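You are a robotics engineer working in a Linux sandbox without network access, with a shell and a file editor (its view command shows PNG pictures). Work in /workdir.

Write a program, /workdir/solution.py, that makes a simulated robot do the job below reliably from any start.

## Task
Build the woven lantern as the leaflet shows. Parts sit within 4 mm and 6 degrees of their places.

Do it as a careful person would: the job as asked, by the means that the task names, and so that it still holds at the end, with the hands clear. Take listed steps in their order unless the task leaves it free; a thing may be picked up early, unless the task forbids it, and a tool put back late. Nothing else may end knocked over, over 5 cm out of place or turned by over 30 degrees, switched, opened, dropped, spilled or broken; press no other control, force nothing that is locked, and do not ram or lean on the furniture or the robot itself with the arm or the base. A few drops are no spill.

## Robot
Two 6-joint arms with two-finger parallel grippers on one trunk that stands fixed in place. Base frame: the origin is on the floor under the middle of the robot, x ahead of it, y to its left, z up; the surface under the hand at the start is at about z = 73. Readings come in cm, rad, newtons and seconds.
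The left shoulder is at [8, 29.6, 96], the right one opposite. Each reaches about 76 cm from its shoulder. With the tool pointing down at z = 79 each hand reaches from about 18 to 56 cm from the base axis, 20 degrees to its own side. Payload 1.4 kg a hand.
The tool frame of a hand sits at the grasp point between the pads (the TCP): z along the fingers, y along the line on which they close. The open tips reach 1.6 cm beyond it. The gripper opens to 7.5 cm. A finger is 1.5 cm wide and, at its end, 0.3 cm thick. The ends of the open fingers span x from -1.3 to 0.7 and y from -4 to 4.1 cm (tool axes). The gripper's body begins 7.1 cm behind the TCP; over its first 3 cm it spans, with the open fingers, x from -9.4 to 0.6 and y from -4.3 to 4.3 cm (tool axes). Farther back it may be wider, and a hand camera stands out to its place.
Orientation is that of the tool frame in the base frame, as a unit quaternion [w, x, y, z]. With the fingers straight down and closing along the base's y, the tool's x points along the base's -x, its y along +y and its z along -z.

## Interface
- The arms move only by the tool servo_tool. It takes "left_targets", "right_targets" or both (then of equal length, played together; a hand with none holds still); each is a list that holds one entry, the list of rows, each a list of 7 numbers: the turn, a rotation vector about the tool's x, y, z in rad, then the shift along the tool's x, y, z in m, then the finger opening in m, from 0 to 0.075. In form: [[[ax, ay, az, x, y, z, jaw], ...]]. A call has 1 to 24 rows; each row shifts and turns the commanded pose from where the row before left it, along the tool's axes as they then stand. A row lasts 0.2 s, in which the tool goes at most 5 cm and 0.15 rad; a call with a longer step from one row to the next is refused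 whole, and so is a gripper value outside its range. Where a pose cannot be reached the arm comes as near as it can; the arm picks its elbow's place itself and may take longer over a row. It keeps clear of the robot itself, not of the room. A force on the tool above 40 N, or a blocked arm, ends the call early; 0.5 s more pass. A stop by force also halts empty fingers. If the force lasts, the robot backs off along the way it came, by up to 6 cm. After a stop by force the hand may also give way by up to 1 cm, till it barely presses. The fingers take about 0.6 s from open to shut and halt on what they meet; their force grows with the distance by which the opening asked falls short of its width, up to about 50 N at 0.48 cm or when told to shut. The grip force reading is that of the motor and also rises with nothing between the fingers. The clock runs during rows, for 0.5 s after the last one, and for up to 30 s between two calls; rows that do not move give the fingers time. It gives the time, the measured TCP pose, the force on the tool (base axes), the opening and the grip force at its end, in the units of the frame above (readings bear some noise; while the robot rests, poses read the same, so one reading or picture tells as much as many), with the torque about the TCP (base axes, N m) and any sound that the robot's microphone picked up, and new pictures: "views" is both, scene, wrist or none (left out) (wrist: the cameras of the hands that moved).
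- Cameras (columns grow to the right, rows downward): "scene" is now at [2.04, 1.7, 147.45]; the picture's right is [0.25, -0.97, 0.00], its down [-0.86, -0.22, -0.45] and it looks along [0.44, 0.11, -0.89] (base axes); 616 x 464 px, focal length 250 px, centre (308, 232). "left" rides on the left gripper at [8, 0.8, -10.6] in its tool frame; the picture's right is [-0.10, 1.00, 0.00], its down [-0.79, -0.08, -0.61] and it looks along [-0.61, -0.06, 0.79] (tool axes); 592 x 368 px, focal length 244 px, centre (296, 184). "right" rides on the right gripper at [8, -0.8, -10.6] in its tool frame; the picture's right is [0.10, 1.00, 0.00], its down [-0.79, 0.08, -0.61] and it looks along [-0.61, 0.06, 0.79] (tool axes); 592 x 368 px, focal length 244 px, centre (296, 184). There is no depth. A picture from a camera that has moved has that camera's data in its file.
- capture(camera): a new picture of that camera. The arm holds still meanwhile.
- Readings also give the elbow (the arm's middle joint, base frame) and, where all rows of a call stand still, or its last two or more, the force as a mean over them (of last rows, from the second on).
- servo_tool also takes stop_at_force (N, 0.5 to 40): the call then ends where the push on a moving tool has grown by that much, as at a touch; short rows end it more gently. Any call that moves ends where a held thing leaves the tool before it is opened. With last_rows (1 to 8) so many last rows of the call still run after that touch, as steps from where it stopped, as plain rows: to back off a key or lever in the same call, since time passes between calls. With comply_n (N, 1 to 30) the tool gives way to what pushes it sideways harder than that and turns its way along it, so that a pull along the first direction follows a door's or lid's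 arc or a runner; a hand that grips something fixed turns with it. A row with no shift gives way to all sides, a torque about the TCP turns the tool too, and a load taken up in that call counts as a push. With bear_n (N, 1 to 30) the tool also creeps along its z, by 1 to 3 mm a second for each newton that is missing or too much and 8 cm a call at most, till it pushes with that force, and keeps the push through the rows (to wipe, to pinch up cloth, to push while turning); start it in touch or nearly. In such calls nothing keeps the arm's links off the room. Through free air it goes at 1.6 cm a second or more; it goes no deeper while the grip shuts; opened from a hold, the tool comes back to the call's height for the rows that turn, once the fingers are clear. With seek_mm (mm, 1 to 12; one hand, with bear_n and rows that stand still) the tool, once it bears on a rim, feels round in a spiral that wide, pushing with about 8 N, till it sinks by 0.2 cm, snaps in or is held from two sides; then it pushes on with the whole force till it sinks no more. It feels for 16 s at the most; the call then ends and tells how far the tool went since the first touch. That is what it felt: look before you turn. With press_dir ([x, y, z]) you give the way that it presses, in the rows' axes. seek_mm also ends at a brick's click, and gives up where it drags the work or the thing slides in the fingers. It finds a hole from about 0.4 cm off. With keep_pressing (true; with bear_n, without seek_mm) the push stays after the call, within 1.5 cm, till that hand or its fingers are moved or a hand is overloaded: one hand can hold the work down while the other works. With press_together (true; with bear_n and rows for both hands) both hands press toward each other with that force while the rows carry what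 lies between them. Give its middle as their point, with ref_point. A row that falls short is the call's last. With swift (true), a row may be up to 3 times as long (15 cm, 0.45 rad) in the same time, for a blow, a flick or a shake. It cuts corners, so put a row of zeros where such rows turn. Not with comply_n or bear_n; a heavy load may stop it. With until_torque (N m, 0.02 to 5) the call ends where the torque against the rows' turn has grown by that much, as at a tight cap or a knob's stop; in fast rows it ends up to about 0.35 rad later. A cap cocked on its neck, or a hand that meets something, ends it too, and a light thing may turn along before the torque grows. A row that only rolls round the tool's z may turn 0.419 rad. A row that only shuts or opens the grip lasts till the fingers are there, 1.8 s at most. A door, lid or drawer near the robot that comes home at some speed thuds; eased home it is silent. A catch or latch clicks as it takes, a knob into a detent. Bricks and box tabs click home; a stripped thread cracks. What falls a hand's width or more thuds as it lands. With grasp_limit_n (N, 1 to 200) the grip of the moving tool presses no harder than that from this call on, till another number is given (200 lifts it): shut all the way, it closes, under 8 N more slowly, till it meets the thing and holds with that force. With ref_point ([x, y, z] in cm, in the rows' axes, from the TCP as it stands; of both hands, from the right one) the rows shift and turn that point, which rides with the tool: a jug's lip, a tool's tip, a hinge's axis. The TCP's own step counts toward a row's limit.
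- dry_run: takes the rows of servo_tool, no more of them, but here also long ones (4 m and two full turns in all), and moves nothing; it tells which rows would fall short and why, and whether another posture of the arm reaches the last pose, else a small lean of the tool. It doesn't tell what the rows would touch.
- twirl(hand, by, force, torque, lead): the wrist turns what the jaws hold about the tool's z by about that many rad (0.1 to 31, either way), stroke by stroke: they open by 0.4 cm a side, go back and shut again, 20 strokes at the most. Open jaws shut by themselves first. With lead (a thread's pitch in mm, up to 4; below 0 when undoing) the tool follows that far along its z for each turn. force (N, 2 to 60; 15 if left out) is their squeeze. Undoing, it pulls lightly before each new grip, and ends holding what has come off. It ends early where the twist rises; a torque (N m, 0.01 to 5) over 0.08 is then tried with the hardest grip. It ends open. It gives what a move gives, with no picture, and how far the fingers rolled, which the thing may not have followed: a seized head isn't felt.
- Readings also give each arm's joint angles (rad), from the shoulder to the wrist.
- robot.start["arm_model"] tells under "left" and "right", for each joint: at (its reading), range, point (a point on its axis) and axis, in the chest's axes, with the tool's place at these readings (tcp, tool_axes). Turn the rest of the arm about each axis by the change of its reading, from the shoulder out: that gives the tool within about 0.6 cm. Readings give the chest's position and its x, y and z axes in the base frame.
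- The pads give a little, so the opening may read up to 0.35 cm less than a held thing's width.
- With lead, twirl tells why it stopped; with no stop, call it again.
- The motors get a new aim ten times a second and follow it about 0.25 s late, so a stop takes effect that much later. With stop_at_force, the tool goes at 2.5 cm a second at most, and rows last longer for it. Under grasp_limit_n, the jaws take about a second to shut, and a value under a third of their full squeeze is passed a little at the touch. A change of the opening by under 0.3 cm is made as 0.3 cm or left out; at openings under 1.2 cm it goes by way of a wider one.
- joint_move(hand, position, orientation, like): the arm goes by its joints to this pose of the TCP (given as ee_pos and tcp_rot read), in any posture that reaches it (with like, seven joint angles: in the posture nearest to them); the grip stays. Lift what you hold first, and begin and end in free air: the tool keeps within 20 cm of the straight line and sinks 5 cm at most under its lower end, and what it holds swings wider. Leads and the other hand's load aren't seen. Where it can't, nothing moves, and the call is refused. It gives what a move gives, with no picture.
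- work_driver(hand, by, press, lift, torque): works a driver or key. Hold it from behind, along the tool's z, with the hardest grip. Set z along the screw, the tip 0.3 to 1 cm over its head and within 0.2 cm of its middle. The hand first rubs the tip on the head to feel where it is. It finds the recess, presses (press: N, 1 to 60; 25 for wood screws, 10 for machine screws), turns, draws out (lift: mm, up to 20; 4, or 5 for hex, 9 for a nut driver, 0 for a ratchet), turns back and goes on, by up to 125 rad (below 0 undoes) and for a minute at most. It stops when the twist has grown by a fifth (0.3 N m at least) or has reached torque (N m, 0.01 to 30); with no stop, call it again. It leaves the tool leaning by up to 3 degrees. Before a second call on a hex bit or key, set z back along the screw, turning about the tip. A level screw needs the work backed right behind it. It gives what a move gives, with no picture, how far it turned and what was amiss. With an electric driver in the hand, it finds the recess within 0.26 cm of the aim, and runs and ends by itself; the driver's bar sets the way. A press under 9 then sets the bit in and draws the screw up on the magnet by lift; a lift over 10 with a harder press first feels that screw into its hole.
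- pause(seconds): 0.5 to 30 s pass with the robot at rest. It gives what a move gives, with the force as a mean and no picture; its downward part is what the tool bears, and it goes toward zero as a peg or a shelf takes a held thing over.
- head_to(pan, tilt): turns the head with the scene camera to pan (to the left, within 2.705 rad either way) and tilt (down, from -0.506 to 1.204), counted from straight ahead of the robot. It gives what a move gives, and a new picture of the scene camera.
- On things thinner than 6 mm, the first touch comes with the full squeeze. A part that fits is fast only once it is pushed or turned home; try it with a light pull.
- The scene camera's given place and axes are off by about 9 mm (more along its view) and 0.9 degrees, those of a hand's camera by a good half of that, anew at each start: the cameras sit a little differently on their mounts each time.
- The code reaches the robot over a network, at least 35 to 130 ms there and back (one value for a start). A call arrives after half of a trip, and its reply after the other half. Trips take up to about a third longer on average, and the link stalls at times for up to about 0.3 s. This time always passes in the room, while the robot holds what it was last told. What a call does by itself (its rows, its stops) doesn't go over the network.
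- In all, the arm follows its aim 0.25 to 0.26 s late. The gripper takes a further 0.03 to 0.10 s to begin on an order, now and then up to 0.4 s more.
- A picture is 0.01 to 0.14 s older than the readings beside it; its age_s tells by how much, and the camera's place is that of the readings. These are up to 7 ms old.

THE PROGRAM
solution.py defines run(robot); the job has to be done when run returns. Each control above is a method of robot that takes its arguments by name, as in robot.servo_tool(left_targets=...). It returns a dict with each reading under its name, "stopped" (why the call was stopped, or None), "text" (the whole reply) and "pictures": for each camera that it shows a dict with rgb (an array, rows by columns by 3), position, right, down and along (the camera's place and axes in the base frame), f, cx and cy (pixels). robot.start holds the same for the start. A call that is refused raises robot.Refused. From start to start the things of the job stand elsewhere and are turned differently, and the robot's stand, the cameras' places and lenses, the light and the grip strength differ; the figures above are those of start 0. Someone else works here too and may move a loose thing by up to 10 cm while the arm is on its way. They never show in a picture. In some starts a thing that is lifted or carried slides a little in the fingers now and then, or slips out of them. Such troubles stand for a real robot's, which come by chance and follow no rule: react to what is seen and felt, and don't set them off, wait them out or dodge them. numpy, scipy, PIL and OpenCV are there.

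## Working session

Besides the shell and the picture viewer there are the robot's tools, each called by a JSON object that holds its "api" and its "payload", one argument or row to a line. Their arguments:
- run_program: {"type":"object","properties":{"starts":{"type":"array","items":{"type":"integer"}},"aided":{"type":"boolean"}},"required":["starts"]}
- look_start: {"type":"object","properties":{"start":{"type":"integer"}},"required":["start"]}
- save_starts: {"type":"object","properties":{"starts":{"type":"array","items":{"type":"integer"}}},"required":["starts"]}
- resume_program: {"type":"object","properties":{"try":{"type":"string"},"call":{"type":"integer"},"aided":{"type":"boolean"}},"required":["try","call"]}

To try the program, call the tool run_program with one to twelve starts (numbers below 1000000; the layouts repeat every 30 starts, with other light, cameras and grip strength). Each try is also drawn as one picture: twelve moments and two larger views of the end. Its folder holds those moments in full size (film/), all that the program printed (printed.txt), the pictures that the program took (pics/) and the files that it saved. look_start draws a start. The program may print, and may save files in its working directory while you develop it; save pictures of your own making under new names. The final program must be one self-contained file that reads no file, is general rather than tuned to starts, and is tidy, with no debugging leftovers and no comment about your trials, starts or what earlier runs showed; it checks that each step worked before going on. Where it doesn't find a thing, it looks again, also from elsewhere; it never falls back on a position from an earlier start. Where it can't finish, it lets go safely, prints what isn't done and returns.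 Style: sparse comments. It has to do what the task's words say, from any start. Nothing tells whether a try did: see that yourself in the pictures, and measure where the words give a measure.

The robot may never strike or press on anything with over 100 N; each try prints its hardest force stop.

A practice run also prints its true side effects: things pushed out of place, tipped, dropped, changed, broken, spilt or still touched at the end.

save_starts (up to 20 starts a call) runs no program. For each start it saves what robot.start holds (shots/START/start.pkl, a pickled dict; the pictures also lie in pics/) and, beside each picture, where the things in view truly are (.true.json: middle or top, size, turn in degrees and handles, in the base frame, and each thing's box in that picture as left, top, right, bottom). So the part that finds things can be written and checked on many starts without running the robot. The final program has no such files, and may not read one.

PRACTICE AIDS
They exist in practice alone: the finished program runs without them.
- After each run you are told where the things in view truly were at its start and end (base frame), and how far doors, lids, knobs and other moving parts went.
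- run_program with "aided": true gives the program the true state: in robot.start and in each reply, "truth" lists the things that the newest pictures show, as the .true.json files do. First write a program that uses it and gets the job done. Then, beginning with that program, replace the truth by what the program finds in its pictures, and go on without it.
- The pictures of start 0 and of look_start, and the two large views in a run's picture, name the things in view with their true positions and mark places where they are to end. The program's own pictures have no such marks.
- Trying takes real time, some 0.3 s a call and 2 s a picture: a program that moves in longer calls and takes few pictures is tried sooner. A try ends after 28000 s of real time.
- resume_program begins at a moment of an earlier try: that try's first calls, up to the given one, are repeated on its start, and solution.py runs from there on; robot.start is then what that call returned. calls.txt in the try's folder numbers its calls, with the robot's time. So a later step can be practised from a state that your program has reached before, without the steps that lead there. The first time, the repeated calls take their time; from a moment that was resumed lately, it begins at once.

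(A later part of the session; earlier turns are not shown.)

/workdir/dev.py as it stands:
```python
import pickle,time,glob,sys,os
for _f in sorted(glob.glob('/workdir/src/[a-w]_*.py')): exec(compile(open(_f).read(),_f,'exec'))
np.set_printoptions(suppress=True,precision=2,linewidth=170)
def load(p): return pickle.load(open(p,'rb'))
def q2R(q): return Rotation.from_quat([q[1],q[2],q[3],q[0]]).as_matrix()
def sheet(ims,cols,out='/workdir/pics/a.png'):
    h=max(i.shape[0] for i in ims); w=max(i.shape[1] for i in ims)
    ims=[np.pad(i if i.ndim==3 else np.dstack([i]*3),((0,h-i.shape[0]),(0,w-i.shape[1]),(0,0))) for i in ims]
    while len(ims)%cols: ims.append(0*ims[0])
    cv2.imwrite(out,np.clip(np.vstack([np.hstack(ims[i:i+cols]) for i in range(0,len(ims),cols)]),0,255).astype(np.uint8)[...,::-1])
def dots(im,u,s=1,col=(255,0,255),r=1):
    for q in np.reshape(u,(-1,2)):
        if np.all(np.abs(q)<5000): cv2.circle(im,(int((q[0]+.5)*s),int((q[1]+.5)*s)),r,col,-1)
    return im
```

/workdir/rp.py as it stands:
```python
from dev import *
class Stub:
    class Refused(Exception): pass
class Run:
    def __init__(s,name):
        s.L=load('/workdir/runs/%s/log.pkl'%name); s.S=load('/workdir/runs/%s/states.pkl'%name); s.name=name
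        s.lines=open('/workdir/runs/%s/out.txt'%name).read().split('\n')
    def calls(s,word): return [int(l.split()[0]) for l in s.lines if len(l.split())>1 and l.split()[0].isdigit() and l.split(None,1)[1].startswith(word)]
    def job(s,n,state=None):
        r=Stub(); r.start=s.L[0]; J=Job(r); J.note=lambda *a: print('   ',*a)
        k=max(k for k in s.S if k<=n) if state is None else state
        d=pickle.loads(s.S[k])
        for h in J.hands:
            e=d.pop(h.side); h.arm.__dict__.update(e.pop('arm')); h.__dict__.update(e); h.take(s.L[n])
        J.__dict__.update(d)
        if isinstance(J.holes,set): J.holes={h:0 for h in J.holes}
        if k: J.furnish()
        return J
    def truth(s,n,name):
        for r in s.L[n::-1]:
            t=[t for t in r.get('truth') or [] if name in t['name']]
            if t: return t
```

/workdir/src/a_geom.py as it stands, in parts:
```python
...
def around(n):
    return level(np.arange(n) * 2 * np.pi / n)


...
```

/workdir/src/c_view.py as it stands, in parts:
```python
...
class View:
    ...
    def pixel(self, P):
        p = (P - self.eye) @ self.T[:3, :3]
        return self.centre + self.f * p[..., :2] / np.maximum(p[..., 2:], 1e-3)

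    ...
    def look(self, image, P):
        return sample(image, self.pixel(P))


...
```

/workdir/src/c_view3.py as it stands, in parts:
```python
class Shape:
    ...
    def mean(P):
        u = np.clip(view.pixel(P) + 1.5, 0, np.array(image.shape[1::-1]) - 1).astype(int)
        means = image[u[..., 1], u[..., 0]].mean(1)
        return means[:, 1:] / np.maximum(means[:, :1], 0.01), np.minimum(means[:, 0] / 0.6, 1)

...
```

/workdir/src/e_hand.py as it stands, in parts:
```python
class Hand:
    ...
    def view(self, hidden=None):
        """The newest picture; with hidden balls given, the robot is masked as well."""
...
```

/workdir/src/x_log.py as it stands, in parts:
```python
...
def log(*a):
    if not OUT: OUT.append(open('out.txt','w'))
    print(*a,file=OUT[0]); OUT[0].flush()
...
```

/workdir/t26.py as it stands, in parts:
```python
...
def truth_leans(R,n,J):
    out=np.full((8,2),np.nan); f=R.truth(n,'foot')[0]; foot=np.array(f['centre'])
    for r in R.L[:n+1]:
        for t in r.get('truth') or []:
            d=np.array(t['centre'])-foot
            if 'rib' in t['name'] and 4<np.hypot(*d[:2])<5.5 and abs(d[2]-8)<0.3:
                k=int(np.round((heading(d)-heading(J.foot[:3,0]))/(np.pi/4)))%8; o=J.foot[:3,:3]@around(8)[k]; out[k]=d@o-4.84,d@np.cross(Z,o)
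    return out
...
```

```bash
cd /workdir; for r in 026_start48 026_start39; do echo $r; grep -vE "^[0-9]+ (sight|   in|   top|   at|   stack|rack|survey|STEP|offer|locate|zero)" runs/$r/out.txt | cut -c1-150; done
```

```text
026_start48
9 bearings [52.1  16.04 75.  ] [48.52 -7.32 76.45] [1.7  0.84 0.  ] ['candle', 'crown', 'wide openwork band', 'narrow openwork band', 'striped band', 
11 pick left candle [ 0.11 -0.13  0.01] 0.96 -55.148659883380574 19.999999999999996
14 held candle 3.64 [-0.   -0.    0.   -0.05 -0.03 -0.02] 0.93
15 held candle 3.64 [-0.    0.01  0.    0.02 -0.01  0.01] 0.9
15 ring [-0.    0.01 -0.    0.07 -0.06  0.11] 0.95
28 candle [ 0.06 -0.03  0.34] 0.84
35 over 0 6.92 [ 0.68  0.13 -0.  ] 1.0 [ 3.98 -0.09 15.8 ] [-0.72  0.02 -1.68] 0.82
42 over 0 5.81 [ 0.29 -0.02 -0.  ] 1.0 [ 4.06 -0.02 15.67] [-0.76  0.03 -1.78] 0.9
50 over 0 6.02 [ 0.31 -0.05 -0.  ] 1.0 [ 4.03 -0.01 15.69] [-0.77  0.03 -1.76] 0.85
57 over 0 5.98 [ 0.32 -0.01 -0.  ] 1.0 [ 4.08 -0.   15.66] [-0.78  0.04 -1.77] 0.87
64 over 0 6.01 [ 0.35 -0.1  -0.  ] 1.0 [ 4.08 -0.02 15.68] [-0.79  0.04 -1.75] 0.83
70 over 0 6.02 [ 0.33 -0.12 -0.  ] 1.0 [ 4.05 -0.01 15.7 ] [-0.8   0.05 -1.74] 0.87
84 stands 0 [ 0.16 -0.44  0.01] 1.8778604665061345
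105 over 7 0.83 [ 0.28  0.01 -0.  ] 1.0 [ 4.69 -0.03 16.49] [-0.45  0.02 -0.87] 0.94
112 over 7 0.85 [ 0.35  0.11 -0.  ] 1.0 [ 4.69 -0.02 16.5 ] [-0.46  0.02 -0.85] 0.91
126 stands 7 [0.32 0.09 0.02] 1.9945026140366322
142 over 1 0.74 [ 0.28  0.28 -0.  ] 1.0 [ 4.45  0.   16.61] [-0.49  0.02 -0.8 ] 0.91
157 stands 1 [ 0.2  -0.19  0.03] 1.9559781085016907
158 apex 2.3293747357584484
160 anchor [0.1  0.07] 0.81
175 over 6 0.68 [ 0.19 -0.31 -0.  ] 1.0 [ 4.52 -0.03 16.71] [-0.48 -0.01 -0.68] 0.95
189 stands 6 [ 0.34  0.1  -0.02] 1.9965602602751908
204 over 2 0.62 [ 0.19 -0.16 -0.  ] 1.0 [ 5.2  -0.01 16.7 ] [-0.43 -0.02 -0.5 ] 0.79
219 stands 2 [-1.07  0.55  0.18] 1.1638860360150667
235 over 5 0.64 [ 0.01 -0.19 -0.  ] 1.0 [ 5.04 -0.   16.68] [-0.43  0.01 -0.57] 0.92
251 stands 5 [-0.31  0.38  0.03] 1.3277292361727495
252 apex 2.242580425477888
254 anchor [-0.09 -0.  ] 0.79
270 over 3 0.65 [ 0.13 -0.03 -0.  ] 1.0 [ 5.67  0.02 16.37] [-0.45 -0.01 -0.66] 0.81
285 stands 3 [ 0.51 -0.01 -0.09] 1.7772634647528975
304 over 4 0.59 [ 0.12 -0.2  -0.  ] 1.0 [ 5.71 -0.01 16.12] [-0.49 -0.01 -0.88] 0.78
312 over 4 0.54 [ 0.11 -0.32 -0.  ] 1.0 [ 5.75 -0.01 16.12] [-0.49 -0.02 -0.87] 0.78
325 stands 4 [ 0.44  0.01 -0.08] 1.2228026620357721
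326 apex 2.0651803754178903
328 anchor [0.04 0.06] 0.73
328 leans [-0.48 -0.15  0.03  0.03  0.15  0.18  0.09  0.27] [0.79 0.82 0.73 0.79 0.84 0.82 0.82 0.82]
329 straighten 0 0.48 [ 0.67 -0.04  0.  ] 0.84
337 straighten 7 0.56 [-0.27 -0.16  0.  ] 0.14
346 straighten 5 0.35 [ 0.3  -0.34 -0.  ] 1.44
353 apex 1.9873092504807048
356 pick left black band [-1.   -0.89  0.36] 0.5 45.56120292886388 48.97353862998448
360 held black band 0.55 [ 0.   -0.01 -0.    0.14  0.09 -0.12] 0.9
361 held black band 0.5 [ 0.01 -0.06 -0.03 -0.27 -0.05  0.28] 0.76
362 held black band 0.5 [-0.01  0.    0.01  0.24  0.   -0.33] 0.76
362 slide black band 8.6
367 off [ 0.03 -0.02 -0.01]
371 anchor [-0.01 -0.19] 0.75
373 pick left wide openwork band [ 0.05  0.13 -0.18] 0.6 11.140103368305136 48.973538629984496
377 held wide openwork band 0.56 [ 0.01 -0.02 -0.02 -0.02  0.3  -0.1 ] 0.35
378 held wide openwork band 0.56 [-0.01  0.    0.01  0.26  0.05 -0.41] 0.57
378 slide wide openwork band 7.6
385 off [0.02 0.01 0.  ]
389 anchor [0.03 0.03] 0.8
389 push wide openwork band [ 0.11 -0.99] 0.0 0.88
398 anchor [-0.07  0.01] 0.7
402 pick right striped band [-0.58  0.19 -0.75] 0.65 1.3739223449060065 19.683498079413685
407 held striped band 0.49 [ 0.02  0.   -0.01  0.05  0.08 -0.12] 0.87
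407 set down right striped band [33. -1. 73.]
408 held striped band 0.49 [-0.   -0.    0.   -0.02  0.01  0.03] 0.59
415 pick left striped band [0.07 0.1  0.08] 0.63 -49.303899864958765 19.683498079413685
418 held striped band 0.5 [ 0.03 -0.   -0.01 -0.09  0.15 -0.23] 0.82
419 held striped band 0.5 [ 0.01  0.01 -0.    0.06  0.    0.  ] 0.26
419 slide striped band 5.8
425 off [0.03 0.03 0.09]
429 anchor [ 0.11 -0.05] 0.76
431 pick left narrow openwork band [0.32 0.05 0.03] 0.75 28.051637066340792 19.683498079413685
436 held narrow openwork band 0.5 [-0.02  0.02  0.    0.16  0.02 -0.2 ] 0.91
437 held narrow openwork band 0.5 [-0.01 -0.02  0.01 -0.06  0.09  0.27] 0.41
437 slide narrow openwork band 3.8
440 off [ 0.02 -0.03 -0.06]
444 anchor [-0.06  0.06] 0.72
444 push narrow openwork band [-0.74  0.68] 0.0 0.87
453 anchor [-0.05  0.05] 0.85
453 push narrow openwork band [-0.56 -0.83] 0.0 1.02
461 anchor [0.11 0.  ] 0.82
463 pick left red band [ 0.18 -0.07  0.17] 0.78 25.095984545982148 19.683498079413685
466 held red band 0.53 [-0.03  0.01  0.01  0.06 -0.1  -0.26] 0.93
467 held red band 0.53 [-0.    0.   -0.    0.02 -0.02  0.  ] 0.71
467 slide red band 1.6
472 off [ 0.04 -0.03  0.03]
476 anchor [-0.05 -0.09] 0.92
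477 apex 1.982351688009817
479 pick left crown [ 0.16 -0.02  0.06] 0.9 -24.207408751083026 19.999999999999993
482 held crown 2.32 [ 0.01 -0.02 -0.   -0.26 -0.26  0.11] 0.74
483 held crown 2.33 [-0.02 -0.01  0.01 -0.    0.03 -0.05] 0.85
483 slide crown 0.0
486 off [ 0.04 -0.01  0.04]
490 anchor [0.04 0.07] 0.75
026_start39
9 bearings [40.22  7.99 75.  ] [ 47.88 -13.98  76.45] [ 0.62 -0.01  0.  ] ['crown', 'candle', 'striped band', 'narrow openwork band', 'wide openwork b
11 pick left candle [ 0.18  0.1  -0.02] 0.99 -24.661019090722018 19.999999999999996
14 held candle 3.67 [ 0.   -0.   -0.    0.03 -0.07  0.07] 0.92
15 held candle 3.67 [ 0.    0.   -0.    0.03  0.   -0.03] 0.84
15 ring [0.   0.   0.   0.02 0.01 0.18] 0.97
28 candle [-0.08  0.02  0.24] 0.81
33 over 7 7.23 [ 0.07 -0.06 -0.  ] 1.0 [ 5.5   0.02 15.98] [-0.56 -0.02 -1.07] 0.85
40 over 7 6.78 [ 0.08 -0.22 -0.  ] 1.0 [ 5.55  0.03 15.91] [-0.59 -0.02 -1.11] 0.85
57 stands 7 [ 0.02 -0.39  0.04] 1.165100595705793
77 over 0 0.83 [ 0.16  0.19 -0.  ] 1.0 [ 4.59 -0.01 16.66] [-0.48 -0.02 -0.72] 0.96
95 stands 0 [ 0.37 -0.34  0.08] 1.9661955874872952
114 over 6 0.79 [-0.07 -0.13 -0.  ] 1.0 [ 4.63 -0.02 16.75] [-0.43 -0.03 -0.63] 0.84
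132 stands 6 [-0.03  0.03  0.  ] 1.8470678675542094
133 apex 2.1469825000579865
135 anchor [ 0.07 -0.08] 0.65
152 over 1 0.73 [ 0.04  0.27 -0.  ] 1.0 [ 4.55 -0.02 16.73] [-0.55 -0.03 -0.63] 0.92
169 stands 1 [-0.09 -0.01 -0.  ] 1.9806094331533024
184 over 5 0.67 [-0.09 -0.19 -0.  ] 1.0 [ 4.47  0.01 16.61] [-0.58 -0.04 -0.77] 0.88
201 stands 5 [ 0.02 -0.19  0.05] 1.2160890695210946
218 over 2 0.47 [-0.07  0.01 -0.  ] 1.0 [ 4.68  0.01 16.51] [-0.57  0.06 -0.81] 0.72
235 stands 2 [ 0.11 -0.01 -0.02] 1.811550769033408
236 apex 1.9662041572338276
238 anchor [-0.    0.01] 0.56
256 over 4 0.58 [-0.03 -0.22 -0.  ] 1.0 [ 4.98  0.13 16.65] [-0.5  -0.03 -0.6 ] 0.46
264 over 4 0.69 [-0.04 -0.09 -0.  ] 1.0 [ 5.69  0.26 16.44] [-0.53 -0.04 -0.55] 0.4
275 over 4 0.77 [-0.09 -0.15 -0.  ] 1.0 [ 4.58  0.01 16.85] [-0.45 -0.05 -0.54] 0.64
291 stands 4 [ 0.12  0.07 -0.02] 1.1221937079295499
308 over 3 0.34 [ 0.01  0.19 -0.  ] 1.0 [ 4.33 -0.05 16.69] [-0.43  0.02 -0.77] 0.59
326 stands 3 [ 0.06 -0.21 -0.05] 1.623309426370033
327 apex 1.9663898466968472
329 anchor [ 0.02 -0.03] 0.52
329 leans [-0.39 -0.18 -0.36 -0.09  0.03  0.    0.42  0.18] [0.76 0.81 0.72 0.81 0.76 0.8  0.76 0.81]
330 straighten 6 0.67 [-0.55 -0.4   0.  ] 1.55
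339 straighten 0 0.56 [0.1  0.18 0.  ] 1.3
348 straighten 2 0.61 [0.22 0.21 0.  ] 1.35
356 straighten 7 0.5 [ 0.3   0.19 -0.  ] 0.61
360 TROUBLE true_ribs the fingers missed a rib
366 foot [ 0.01  0.01  0.   -0.05  0.01 -0.13] 0.48660714285714285
367 apex 1.9657912633489154
369 anchor [0.06 0.04] 0.56
369 leans [-0.06 -0.24 -0.3  -0.09  0.06  0.    0.12 -0.27] [0.77 0.81 0.68 0.8  0.78 0.79 0.74 0.82]
370 straighten 2 0.64 [-0.16 -0.08 -0.  ] 1.55
380 straighten 7 0.43 [0.09 0.43 0.  ] 1.66
388 straighten 1 0.6 [ 0.09 -0.65 -0.  ] 1.27
396 apex 1.9743972970532893
398 pick left black band [-0.16 -0.07  0.04] 0.64 34.270409496993416 19.683498079413685
402 held black band 0.45 [ 0.03 -0.02 -0.02 -0.17 -0.09 -0.28] 0.74
403 held black band 0.45 [ 0.    0.02  0.    0.08  0.07 -0.2 ] 0.87
403 slide black band 10.0
410 off [0.17 0.02 0.  ]
  # 411 servo_tool None ['heard: thud']
414 anchor [-0.05 -0.07] 0.53
416 pick left wide openwork band [-0.07  0.03 -0.05] 0.79 0.854921870728207 19.683498079413685
421 held wide openwork band 0.45 [ 0.01  0.01 -0.    0.14  0.07 -0.26] 0.88
422 held wide openwork band 0.45 [ 0.    0.    0.    0.    0.02 -0.02] 0.71
422 slide wide openwork band 8.0
426 off [ 0.03  0.05 -0.06]
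430 anchor [0.04 0.03] 0.57
430 push wide openwork band [-0.02 -1.  ] 0.0 0.96
438 anchor [ 0.02 -0.06] 0.55
441 pick right striped band [0.16 0.1  0.01] 0.56 -11.309713595651145 19.683498079413685
445 held striped band 0.49 [ 0.02  0.   -0.01  0.15  0.12 -0.06] 0.8
445 set down right striped band [ 30. -28.  73.]
446 held striped band 0.49 [ 0.   -0.   -0.   -0.02 -0.02  0.04] 0.86
454 pick left striped band [ 0.28  0.14 -0.03] 0.64 -67.76906349839719 39.27345020734955
459 held striped band 0.53 [ 0.01 -0.01 -0.01  0.22 -0.11 -0.46] 0.47
460 held striped band 0.53 [ 0.01  0.01 -0.01  0.04  0.03 -0.04] 0.36
460 slide striped band 5.8
462 off [-0.    0.01 -0.09]
466 anchor [ 0.03 -0.02] 0.57
466 push wide openwork band [-0.98  0.22] 0.0 0.85
475 anchor [0.02 0.04] 0.6
475 push striped band [-0.9   0.44] 0.0 0.87
484 anchor [-0.02  0.  ] 0.68
484 push wide openwork band [ 0.7  -0.72] 0.0 0.6
493 anchor [ 0.04 -0.03] 0.58
493 push striped band [0.99 0.16] 0.0 0.94
502 anchor [-0.08  0.02] 0.62
504 pick left narrow openwork band [-0.09  0.34 -0.03] 0.8 19.71167954211513 19.683498079413685
509 held narrow openwork band 0.53 [ 0.01  0.   -0.    0.15  0.08 -0.14] 0.93
510 held narrow openwork band 0.49 [ 0.    0.01  0.   -0.   -0.01 -0.01] 0.67
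510 slide narrow openwork band 3.8
514 off [ 0.06 -0.02  0.04]
518 anchor [-0.03 -0.01] 0.62
518 push narrow openwork band [ 0.41 -0.91] 0.0 1.04
527 anchor [0.02 0.01] 0.63
529 pick left red band [ 0.15 -0.07  0.21] 0.81 -50.012457146219504 19.683498079413678
533 held red band 0.56 [ 0.04 -0.   -0.01 -0.2   0.01 -0.3 ] 0.94
534 held red band 0.56 [ 0.   -0.   -0.   -0.01  0.01 -0.  ] 0.86
534 slide red band 1.8
538 off [-0.02  0.05 -0.02]
542 anchor [ 0.03 -0.02] 0.67
543 apex 1.974897989822372
545 pick left crown [ 0.05  0.12 -0.01] 0.96 -60.8662263565289 19.999999999999996
551 held crown 2.27 [ 0.01 -0.04 -0.   -0.01 -0.01 -0.1 ] 0.95
552 held crown 2.27 [ 0.01  0.01 -0.   -0.   -0.02  0.07] 0.66
552 slide crown 0.0
556 off [ 0.08  0.02 -0.03]
560 anchor [ 0.03 -0.02] 0.57
```

```bash
cd /workdir && sed -n '/^28 candle/,/^84 stands/p' runs/026_start48/out.txt | cut -c1-110; cat tr2.py t26.py; python3 - <<'E'
from rp import *
ims=[]
for name in ('026_start48','026_start39'):
    R=Run(name); c=R.calls('apex'); print(c)
    for n in (c[0],c[2],c[-1]):
        J=R.job(n); v=J.left.view(); u=v.pixel(J.foot[:3,3]).astype(int); print(u,v.eye-J.foot[:3,3])
        im=cv2.copyMakeBorder(v.rgb,100,100,100,100,0)[u[1]:u[1]+200,u[0]:u[0]+200]
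        ims.append(cv2.resize(im,None,fx=2.5,fy=2.5,interpolation=cv2.INTER_CUBIC))
sheet(ims,3)
E
```

```text
28 candle [ 0.06 -0.03  0.34] 0.84
28 STEP add_rib
29 rack left 3 [ 0.41 -0.55 18.09] 1.5126843545053166
35 over 0 6.92 [ 0.68  0.13 -0.  ] 1.0 [ 3.98 -0.09 15.8 ] [-0.72  0.02 -1.68] 0.82
37    in 0.74 0.87 [ 0.17 -0.03  0.03] -0.2
38    in 0.39 0.57 [-0.07  0.07 -0.01] 0.2
39    in 0.14 0.51 [-0.05 -0.04 -0.01] 3.3
42 over 0 5.81 [ 0.29 -0.02 -0.  ] 1.0 [ 4.06 -0.02 15.67] [-0.76  0.03 -1.78] 0.9
44    in 0.9 0.96 [-0.12  0.19 -0.02] 0.1
45    in 0.55 0.57 [-0.36  0.19 -0.06] 1.7
46    in 0.55 0.66 [-0.19  0.06 -0.03] 1.8
47    in 0.3 0.55 [-0.25  0.14 -0.04] 5.6
50 over 0 6.02 [ 0.31 -0.05 -0.  ] 1.0 [ 4.03 -0.01 15.69] [-0.77  0.03 -1.76] 0.85
52    in 0.79 0.81 [-0.2   0.09 -0.03] -0.8
53    in 0.44 0.58 [-0.11  0.08 -0.02] 1.4
54    in 0.19 0.56 [-0.09  0.03 -0.02] 5.3
57 over 0 5.98 [ 0.32 -0.01 -0.  ] 1.0 [ 4.08 -0.   15.66] [-0.78  0.04 -1.77] 0.87
59    in 0.82 0.83 [-0.13  0.23 -0.02] 0.1
60    in 0.47 0.62 [-0.21  0.03 -0.03] 1.3
61    in 0.22 0.45 [-0.34  0.08 -0.06] 4.8
64 over 0 6.01 [ 0.35 -0.1  -0.  ] 1.0 [ 4.08 -0.02 15.68] [-0.79  0.04 -1.75] 0.83
66    in 0.88 0.89 [-0.11  0.12 -0.02] 1.2
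67    in 0.53 0.53 [-0.19  0.25 -0.03] 3.5
70 over 0 6.02 [ 0.33 -0.12 -0.  ] 1.0 [ 4.05 -0.01 15.7 ] [-0.8   0.05 -1.74] 0.87
72    in 0.83 0.73 [-0.09  0.13 -0.01] -0.1
73    in 0.48 0.39 [-0.09  0.05 -0.02] 0.1
74    in 0.23 0.17 [-0.12  0.08 -0.02] 0.1
75    in 0.23 0.16 [-0.05 -0.06 -0.01] 0.5
76    in -0.02 -0.05 [-0.17  0.04 -0.03] 1.0
77    in -0.27 -0.3 [-0.22  0.06 -0.04] 2.2
78    in -0.52 -0.83 [-0.22  0.1  -0.04] 0.0
79    in -0.77 -0.92 [-0.13  0.06 -0.02] -0.1
80    in -1.02 -1.04 [-0.21  0.15 -0.03] 3.9
81    top [-0.29 -0.   -0.06]
82    top [-0.08  0.02 -0.02]
84 stands 0 [ 0.16 -0.44  0.01] 1.8778604665061345
from rp import *
R=Run(sys.argv[1]); last={}
for i,r in enumerate(R.L):
    T=r.get('truth') or []
    for t in T:
        if 'foot' in t['name']: foot=np.array(t['centre']); yaw=np.radians(t['yaw'])
    out=[]
    for t in T:
        d=np.array(t['centre'])-foot
        if 'rib' in t['name'] and 4<np.hypot(*d[:2])<5.5 and abs(d[2]-8)<0.3:
            a=heading(d)-yaw; k=int(np.round(a/(np.pi/4)))%8; o=level(yaw+k*np.pi/4)
            e=np.round([d@o-4.84,d@np.cross(Z,o)],2)
            if k not in last or np.abs(e-last[k]).max()>0.02: out.append('%d:%s'%(k,e)); last[k]=e
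    if out: print(i,foot[:2],' '.join(out),[l[:40] for l in R.lines if l.startswith('%d '%i)][:1])
from rp import *
def truth_leans(R,n,J):
    out=np.full((8,2),np.nan); f=R.truth(n,'foot')[0]; foot=np.array(f['centre'])
    for r in R.L[:n+1]:
        for t in r.get('truth') or []:
            d=np.array(t['centre'])-foot
            if 'rib' in t['name'] and 4<np.hypot(*d[:2])<5.5 and abs(d[2]-8)<0.3:
                k=int(np.round((heading(d)-heading(J.foot[:3,0]))/(np.pi/4)))%8; o=J.foot[:3,:3]@around(8)[k]; out[k]=d@o-4.84,d@np.cross(Z,o)
    return out
if __name__=='__main__':
  R=Run('024_start5')
  for n in R.calls('anchor')[:-1]:
    J=R.job(n,max(k for k in R.S if k<n)); views=[R.job(m).left.view(NO_BALLS) for m in (n-1,n)]
    placed=[s for s in STACK if R.truth(n,s.split()[0]+(' lantern band' if s=='black band' else ' lantern crown' if 0 else ''))and 0]
    foot,q=anchor(views,J.foot,[SHAPES[s].solid(J.seat(s)) for s in STACK[:5]]); J.foot=foot
    leans=np.mgrid[0.02:0.061:0.01, -0.08:0.081:0.004].reshape(2, -1).T
    tops = [np.array([apply(J.planted(hole, *lean), RIB_LEN * Z) for lean in leans]) for hole in range(8)]
    print(n,'truth',truth_leans(R,n,J)[:,1])
    for hid in ((0.3,0.88) if n<290 else (0.88,)):
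        picks, fits = find_rib_tops(views, [J.planted(hole, 0.04, 0)[:3, 3] for hole in range(8)], tops,hid)
        print('   ',hid,7.55*leans[picks,1],np.array(fits))
[158, 252, 326, 353, 477]
[305 104] [-0.03  0.07 29.78]
[306 142] [ 0.1   0.21 31.82]
[307 141] [ 0.12  0.17 31.82]
[133, 236, 327, 367, 396, 543]
[304 105] [-0.15 -0.04 29.89]
[304 103] [-0.14 -0.21 31.89]
[302 101] [-0.03 -0.36 31.76]
```

View /workdir/pics/a.png

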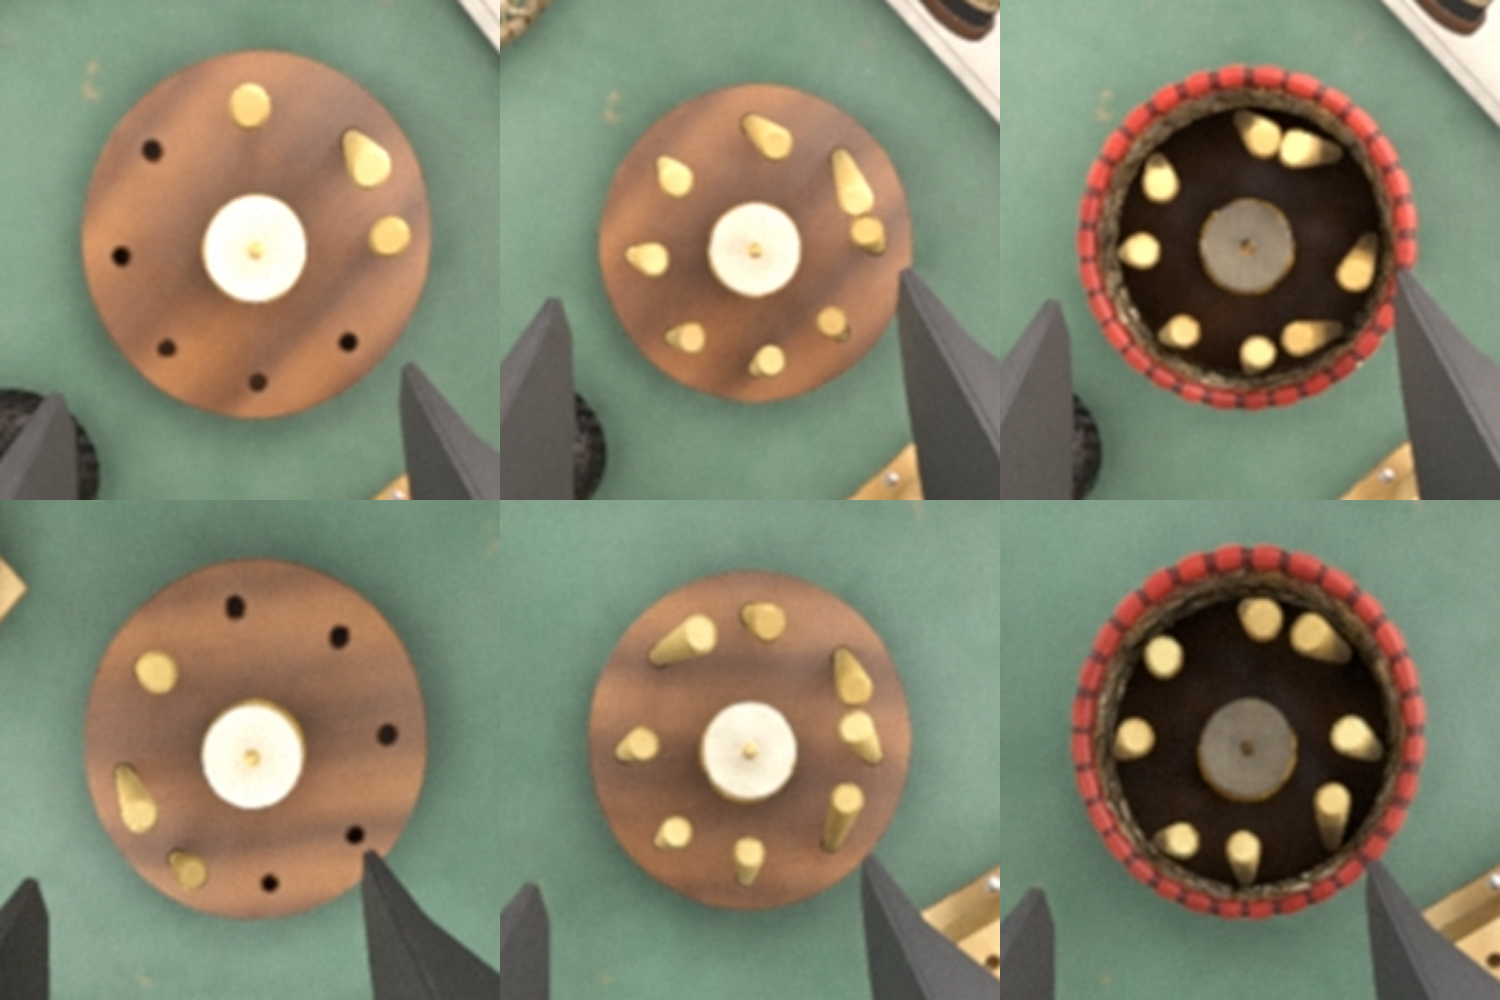

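```bash
cd /workdir && python3 tr2.py 026_start48 | awk '$1>300' | cut -c1-200; echo; python3 tr2.py 026_start39 | awk '$1>325' | cut -c1-200
```

```text
310 [51.5 15.6] 5:[-0.23  0.19] []
321 [51.5 15.6] 4:[-0.13  0.14] ['321    in -1.13 -1.03 [ 0.07  0.1  -0.01']
324 [51.5 15.6] 1:[-0.32 -0.3 ] 4:[-0.23  0.14] 2:[-0.24  0.04] []
330 [51.5 15.6] 0:[-0.15 -0.46] 7:[-0.23  0.19] []
331 [51.5 15.6] 0:[ 0.15 -0.47] 7:[-0.02  0.26] 4:[-0.33  0.24] ['331    top [-0.04  0.98 -0.  ]']
332 [51.5 15.6] 0:[ 0.16 -0.17] 7:[-0.3   0.41] ['332    top [0.02 0.28 0.01]']
333 [51.5 15.6] 0:[ 0.16 -0.07] 7:[-0.37  0.48] ['333    top [0.04 0.08 0.01]']
334 [51.5 15.6] 0:[-0.25 -0.26] 7:[-0.16  0.4 ] []
340 [51.5 15.6] 5:[-0.16  0.26] []
341 [51.5 15.6] 0:[-0.34 -0.16] 1:[-0.25 -0.37] 7:[-0.09  0.19] 2:[-0.34  0.04] ['341    top [-0.69 -0.38 -0.05]']
342 [51.5 15.6] 0:[-0.33  0.34] 1:[-0.32 -0.3 ] 7:[-0.17 -0.02] ['342    top [-0.23 -0.16 -0.01]']
343 [51.5 15.6] 7:[-0.18 -0.16] 5:[-0.23  0.33] ['343    top [-0.01  0.04 -0.01]']
344 [51.5 15.6] 6:[-0.24 -0.06] []
348 [51.5 15.6] 6:[-0.05 -0.27] ['348    top [-0.29  0.24  0.01]']
349 [51.5 15.6] 6:[-0.15 -0.26] 5:[-0.16  0.26] ['349    top [-0.21  0.04  0.02]']
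350 [51.5 15.6] 6:[-0.15 -0.36] 7:[-0.25 -0.23] 5:[-0.17  0.12] ['350    top [-0.06 -0.01  0.01]']
351 [51.5 15.6] 6:[-0.25 -0.36] 5:[-0.23  0.19] []
368 [51.5 15.6] 6:[-0.25 -0.46] 7:[-0.18 -0.3 ] []
427 [51.5 15.6] 2:[-0.33  0.14] []
473 [51.5 15.6] 6:[-0.35 -0.36] 3:[-0.31 -0.02] []
474 [51.5 15.6] 6:[-0.25 -0.36] 3:[-0.38  0.06] []
484 [51.5 15.6] 7:[-0.11 -0.38] []
485 [51.5 15.6] 0:[-0.33  0.24] 7:[-0.19 -0.45] 4:[-0.33  0.34] 5:[-0.23  0.33] []
486 [51.5 15.6] 7:[-0.11 -0.38] ['486 off [ 0.04 -0.01  0.04]']
487 [51.5 15.6] 3:[-0.31  0.12] []

326 [40.5  9. ] 4:[-0.32  0.27] ['326 stands 3 [ 0.06 -0.21 -0.05] 1.62330']
333 [40.5  9. ] 3:[-0.17  0.42] ['333    top [-0.95 -0.07 -0.02]']
334 [40.5  9. ] 3:[-0.23  0.12] ['334    top [-0.21 -0.07  0.01]']
335 [40.5  9. ] 3:[-0.25  0.02] ['335    top [-0.12  0.   -0.01]']
336 [40.5  9. ] 3:[-0.35  0.04] []
337 [40.5  9. ] 3:[-0.33  0.14] 2:[-0.24 -0.03] []
343 [40.5  9. ] 4:[-0.26  0.19] 5:[-0.13 -0.41] ['343    top [-0.28  0.86 -0.02]']
344 [40.5  9. ] 4:[-0.29 -0.31] 5:[-0.17 -0.09] 2:[-0.29  0.05] ['344    top [0.05 0.28 0.02]']
345 [40.5  9. ] 5:[-0.15  0.01] ['345    top [-0.02  0.08 -0.  ]']
346 [40.5  9. ] 5:[-0.25  0.02] []
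351 [40.5  9. ] 7:[-0.25 -0.49] ['351    top [-0.72 -0.14 -0.  ]']
352 [40.5  9. ] 7:[-0.21 -0.29] ['352    top [-0.2  -0.09 -0.01]']
353 [40.5  9. ] 4:[-0.37 -0.36] 7:[-0.19 -0.19] ['353    top [-0.01  0.07  0.02]']
354 [40.5  9. ] 7:[-0.29 -0.17] []
357 [40.5  9. ] 4:[-0.32 -0.45] 6:[-0.35 -0.23] []
358 [40.5  9. ] 6:[-0.29 -0.31] []
359 [40.5  9. ] 4:[-0.12 -0.56] []
360 [40.5  9. ] 4:[-0.35 -0.23] ['360 TROUBLE true_ribs the fingers missed']
375 [40.5  9. ] 7:[-0.21 -0.29] ['375    top [-0.71 -0.36 -0.04]']
376 [40.5  9. ] 7:[-0.27 -0.07] ['376    top [-0.28 -0.13 -0.01]']
377 [40.5  9. ] 7:[-0.25  0.02] ['377    top [-0.05  0.01  0.  ]']
378 [40.5  9. ] 1:[-0.21  0.22] []
383 [40.5  9. ] 4:[-0.21 -0.25] ['383    top [ 0.27  0.53 -0.02]']
384 [40.5  9. ] 4:[-0.24 -0.03] ['384    top [ 0.14  0.25 -0.  ]']
385 [40.5  9. ] 4:[-0.29  0.05] ['385    top [ 0.06  0.12 -0.  ]']
386 [40.5  9. ] 6:[-0.26 -0.17] 5:[-0.27  0.44] []
391 [40.5  9. ] 6:[-0.21 -0.25] 5:[-0.29  0.34] ['391    top [-0.65  0.15 -0.05]']
392 [40.5  9. ] 6:[-0.18 -0.11] 5:[-0.37  0.46] ['392    top [-0.35  0.06 -0.03]']
393 [40.5  9. ] 6:[-0.24 -0.03] 5:[-0.47  0.47] ['393    top [-0.07 -0.   -0.01]']
394 [40.5  9. ] 5:[-0.37  0.46] 2:[-0.24 -0.03] []
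395 [40.5  9. ] 5:[-0.23  0.12] ['395 STEP add_ring black band']
412 [40.5  9. ] 6:[-0.32 -0.09] []
427 [40.5  9. ] 6:[-0.37 -0.  ] 7:[-0.35  0.04] []
428 [40.5  9. ] 6:[-0.32 -0.09] []
435 [40.5  9. ] 7:[-0.25  0.02] ['435    at [-0.02 -0.02 -0.12] 0.02']
463 [40.5  9. ] 4:[-0.43  0.08] 5:[-0.33  0.14] []
470 [40.5  9. ] 4:[-0.29  0.05] 7:[-0.35  0.04] ['470    at [-0.15  0.03 -0.05] 0.15']
472 [40.5  9. ] 3:[-0.31  0.24] 0:[-0.32 -0.09] ['472    at [-0.03 -0.01  0.04] 0.03']
478 [40.5  9. ] 7:[-0.25  0.02] ['478    at [-0.25 -0.08  0.02] 0.19']
479 [40.5  9. ] 5:[-0.31  0.24] ['479    at [-0.09 -0.01 -0.02] 0.08']
480 [40.5  9. ] 1:[-0.19  0.32] ['480    at [-0.07  0.06 -0.03] 0.09']
481 [40.5  9. ] 2:[-0.29  0.05] ['481    at [-0.01  0.01  0.03] 0.01']
488 [40.5  9. ] 6:[-0.26 -0.17] 0:[-0.24 -0.03] ['488    at [ 0.   -0.2  -0.09] 0.14']
539 [40.5  9. ] 6:[-0.35 -0.23] []
554 [40.5  9. ] 5:[-0.29  0.34] []
```

```bash
cd /workdir && cat > t30.py <<'E'
from rp import *
from t26 import truth_leans
from scipy.optimize import linear_sum_assignment
RIB_TOP=91.25
def find_rib_tops(view, foot):
    """Seen from the point that the ribs lean toward: where the eight tops are, and the poorest match."""
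    image = np.log(view.rgb[..., 1] + 30)
    spots = np.mgrid[-4:4:0.04, -4:4:0.04, 0:1].reshape(3, -1).T
    spots = spots[np.abs(np.linalg.norm(spots, axis=1) - 2.8) < 1] + [*foot[:2, 3], RIB_TOP]
    inside = np.sort(view.look(image, spots[:, None] + 0.3 * around(16)), 1)[:, :8].mean(1)
    outside = np.sort(view.look(image, spots[:, None] + 0.5 * around(24)), 1)[:, :16].mean(1)
    score, tops, scores = np.nan_to_num(inside - outside), [], []
    for _ in range(9):
        tops.append(spots[score.argmax()])
        scores.append(score.max())
        score[np.linalg.norm(spots - tops[-1], axis=1) < 0.7] = 0
    return np.array(tops), np.array(scores)
if __name__=='__main__':
  ims=[]
  for name in ('026_start48','026_start39'):
    R=Run(name)
    for n in R.calls('apex')[2:]:
        J=R.job(n); v=J.left.view(); tops,sc=find_rib_tops(v,J.foot)
        out=around(8)@J.foot[:3,:3].T
        k=linear_sum_assignment(np.linalg.norm(tops[:8]-J.foot[:3,3]-2.7*out[:,None],axis=2)**2)[1]
        d=tops[k]-J.foot[:3,3]
        f=least_squares(lambda x:np.sum((d-[x[0],x[1],0])*out,1)-x[2],[0,0,2.7],loss='soft_l1',f_scale=0.05)
        d=d-[*f.x[:2],0]; tan=np.sum(d*np.cross(Z,out),1); t=truth_leans(R,n,J)
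        print(n,sc,f.x); print('   tan',0.47*tan,'true',t[:,1]); print('   rad',0.47*(f.fun+f.x[2]-3.28),'true',t[:,0])
        u=v.pixel(J.foot[:3,3]).astype(int)
        im=cv2.resize(v.rgb[u[1]-80:u[1]+80,u[0]-80:u[0]+80],None,fx=2.5,fy=2.5,interpolation=cv2.INTER_CUBIC)
        ims.append(dots(im,v.pixel(tops[:8,None]+0.4*around(12))-u+80,2.5))
  sheet(ims,4)
E
python3 t30.py
```

```text
326 [0.63 0.59 0.49 0.44 0.43 0.39 0.38 0.36 0.19] [0.06 0.01 2.69]
   tan [-0.4  -0.26 -0.01  0.    0.1   0.13  0.03  0.21] true [-0.44 -0.28  0.06  0.08  0.16  0.21  0.06  0.28]
   rad [-0.29 -0.27 -0.27 -0.31 -0.27 -0.26 -0.33 -0.26] true [-0.25 -0.32 -0.24 -0.38 -0.23 -0.24 -0.24 -0.16]
353 [0.66 0.59 0.51 0.49 0.44 0.42 0.42 0.39 0.16] [ 0.04 -0.06  2.67]
   tan [ 0.33 -0.26  0.02 -0.02  0.1   0.12 -0.41 -0.22] true [ 0.36 -0.28  0.06  0.08  0.26  0.21 -0.34 -0.21]
   rad [-0.31 -0.28 -0.27 -0.31 -0.28 -0.27 -0.34 -0.25] true [-0.33 -0.32 -0.34 -0.38 -0.33 -0.24 -0.25 -0.25]
477 [1.29 1.25 1.2  1.17 1.17 1.16 1.14 1.12 0.36] [0.04 0.27 2.63]
   tan [ 0.35 -0.23  0.15 -0.03  0.13  0.12 -0.38 -0.38] true [ 0.36 -0.28  0.16  0.08  0.26  0.21 -0.34 -0.28]
   rad [-0.33 -0.28 -0.31 -0.33 -0.3  -0.29 -0.36 -0.28] true [-0.33 -0.32 -0.33 -0.38 -0.33 -0.24 -0.25 -0.18]
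327 [0.57 0.5  0.49 0.49 0.46 0.44 0.36 0.33 0.13] [-0.03  0.11  2.64]
   tan [-0.39 -0.18 -0.41  0.01  0.09  0.01  0.39  0.19] true [-0.35 -0.15 -0.35 -0.01  0.14  0.07  0.45  0.29]
   rad [-0.28 -0.28 -0.35 -0.31 -0.23 -0.31 -0.3  -0.34] true [-0.33 -0.26 -0.33 -0.24 -0.23 -0.29 -0.27 -0.32]
367 [0.61 0.58 0.55 0.53 0.53 0.5  0.42 0.29 0.08] [0.03 0.11 2.61]
   tan [-0.06 -0.28 -0.21  0.    0.16  0.02  0.14 -0.22] true [ 0.04 -0.29 -0.16 -0.01  0.14  0.07  0.16 -0.21]
   rad [-0.28 -0.3  -0.35 -0.32 -0.23 -0.32 -0.32 -0.34] true [-0.25 -0.29 -0.29 -0.24 -0.23 -0.29 -0.33 -0.35]
396 [0.56 0.56 0.54 0.54 0.54 0.52 0.39 0.35 0.07] [-0.03  0.06  2.63]
   tan [ 0.07 -0.09  0.    0.    0.21  0.01  0.18  0.01] true [ 0.12 -0.04  0.02 -0.04  0.22 -0.04  0.14  0.05]
   rad [-0.27 -0.3  -0.35 -0.31 -0.23 -0.31 -0.31 -0.33] true [-0.23 -0.24 -0.25 -0.24 -0.21 -0.24 -0.33 -0.29]
543 [1.44 1.35 1.34 1.28 1.27 1.23 1.2  1.16 0.4 ] [-0.02  0.2   2.56]
   tan [ 0.25 -0.23 -0.01 -0.03  0.28  0.02  0.27  0.05] true [ 0.23 -0.23  0.02 -0.04  0.31  0.05  0.23  0.05]
   rad [-0.3  -0.35 -0.34 -0.35 -0.25 -0.35 -0.34 -0.35] true [-0.31 -0.35 -0.25 -0.24 -0.19 -0.29 -0.31 -0.29]
```

View /workdir/pics/a.png

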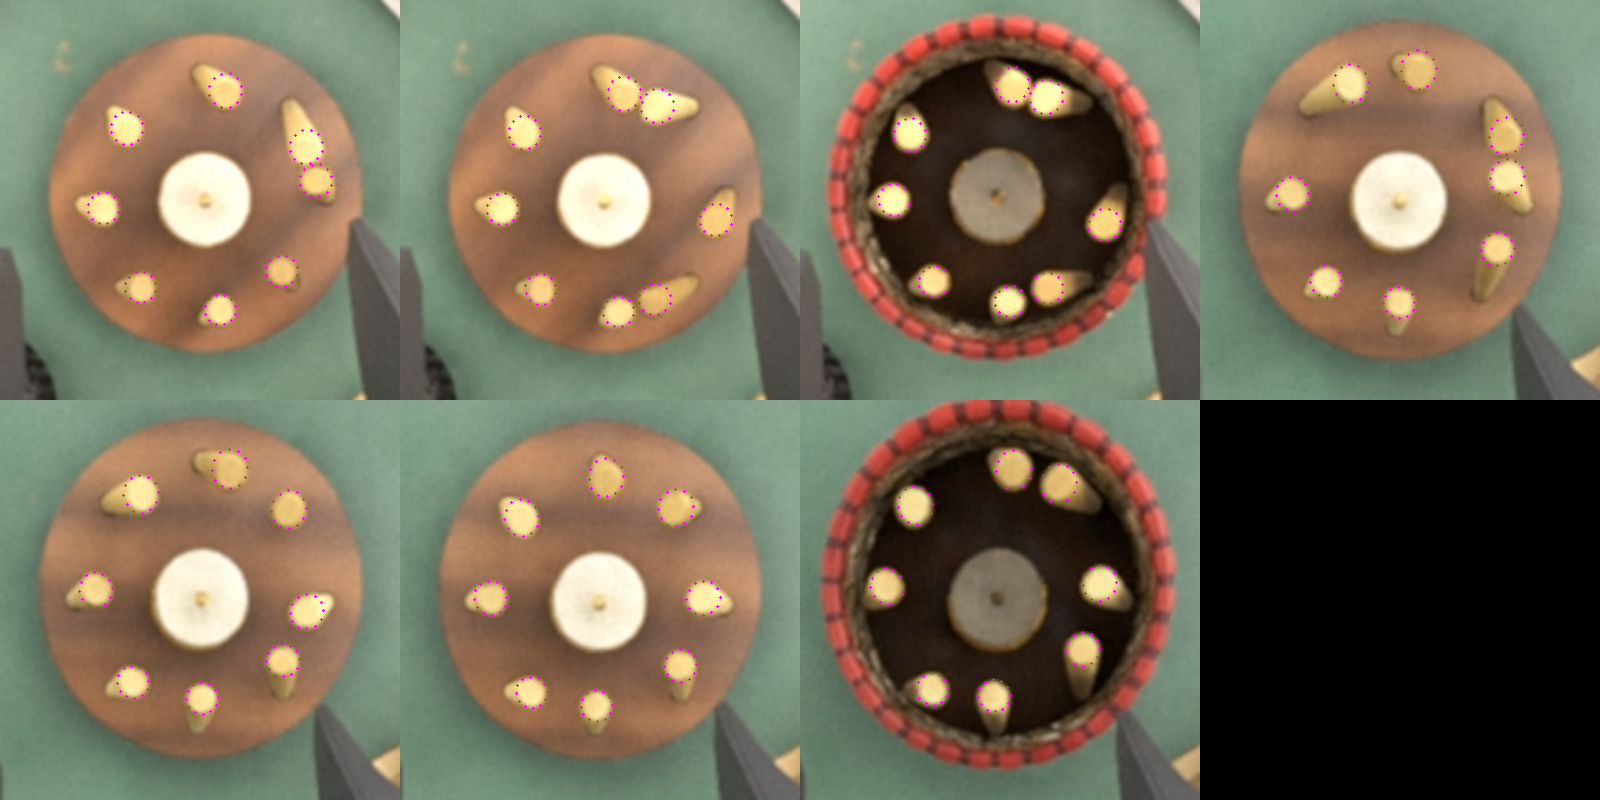

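```bash
cd /workdir && cat > t31.py <<'E'
from t30 import *
ims=[]
for name,pairs in (('026_start48',[(326,329),(326,337),(326,346)]),('026_start39',[(327,330),(327,339),(327,348),(327,356),(367,370)])):
    R=Run(name)
    for a,n in pairs:
        J=R.job(a); tops=find_rib_tops(J.left.view(),J.foot)[0][:8]
        J=R.job(n); v=J.left.view(); u=v.pixel(tops.mean(0)).astype(int); print(n,u,v.eye-tops.mean(0))
        im=cv2.copyMakeBorder(v.rgb,80,80,80,80,0)[u[1]:u[1]+160,u[0]:u[0]+160]
        im=cv2.resize(im,None,fx=2.5,fy=2.5,interpolation=cv2.INTER_CUBIC)
        ims.append(dots(im,v.pixel(tops[:8,None]+0.4*around(12))-u+80,2.5))
sheet(ims,4)
E
python3 t31.py
```

```text
329 [346 114] [-6.76 -8.82  6.58]
337 [241 129] [ 2.33 11.3   6.98]
346 [351 140] [-10.     5.74   9.33]
330 [225 129] [ 9.35  4.33 11.05]
339 [324 117] [-6.09 -8.   10.22]
348 [247 165] [-7.35  6.14 13.82]
356 [228 137] [8.55 8.13 9.54]
370 [245 165] [-7.22  6.39 13.74]
```

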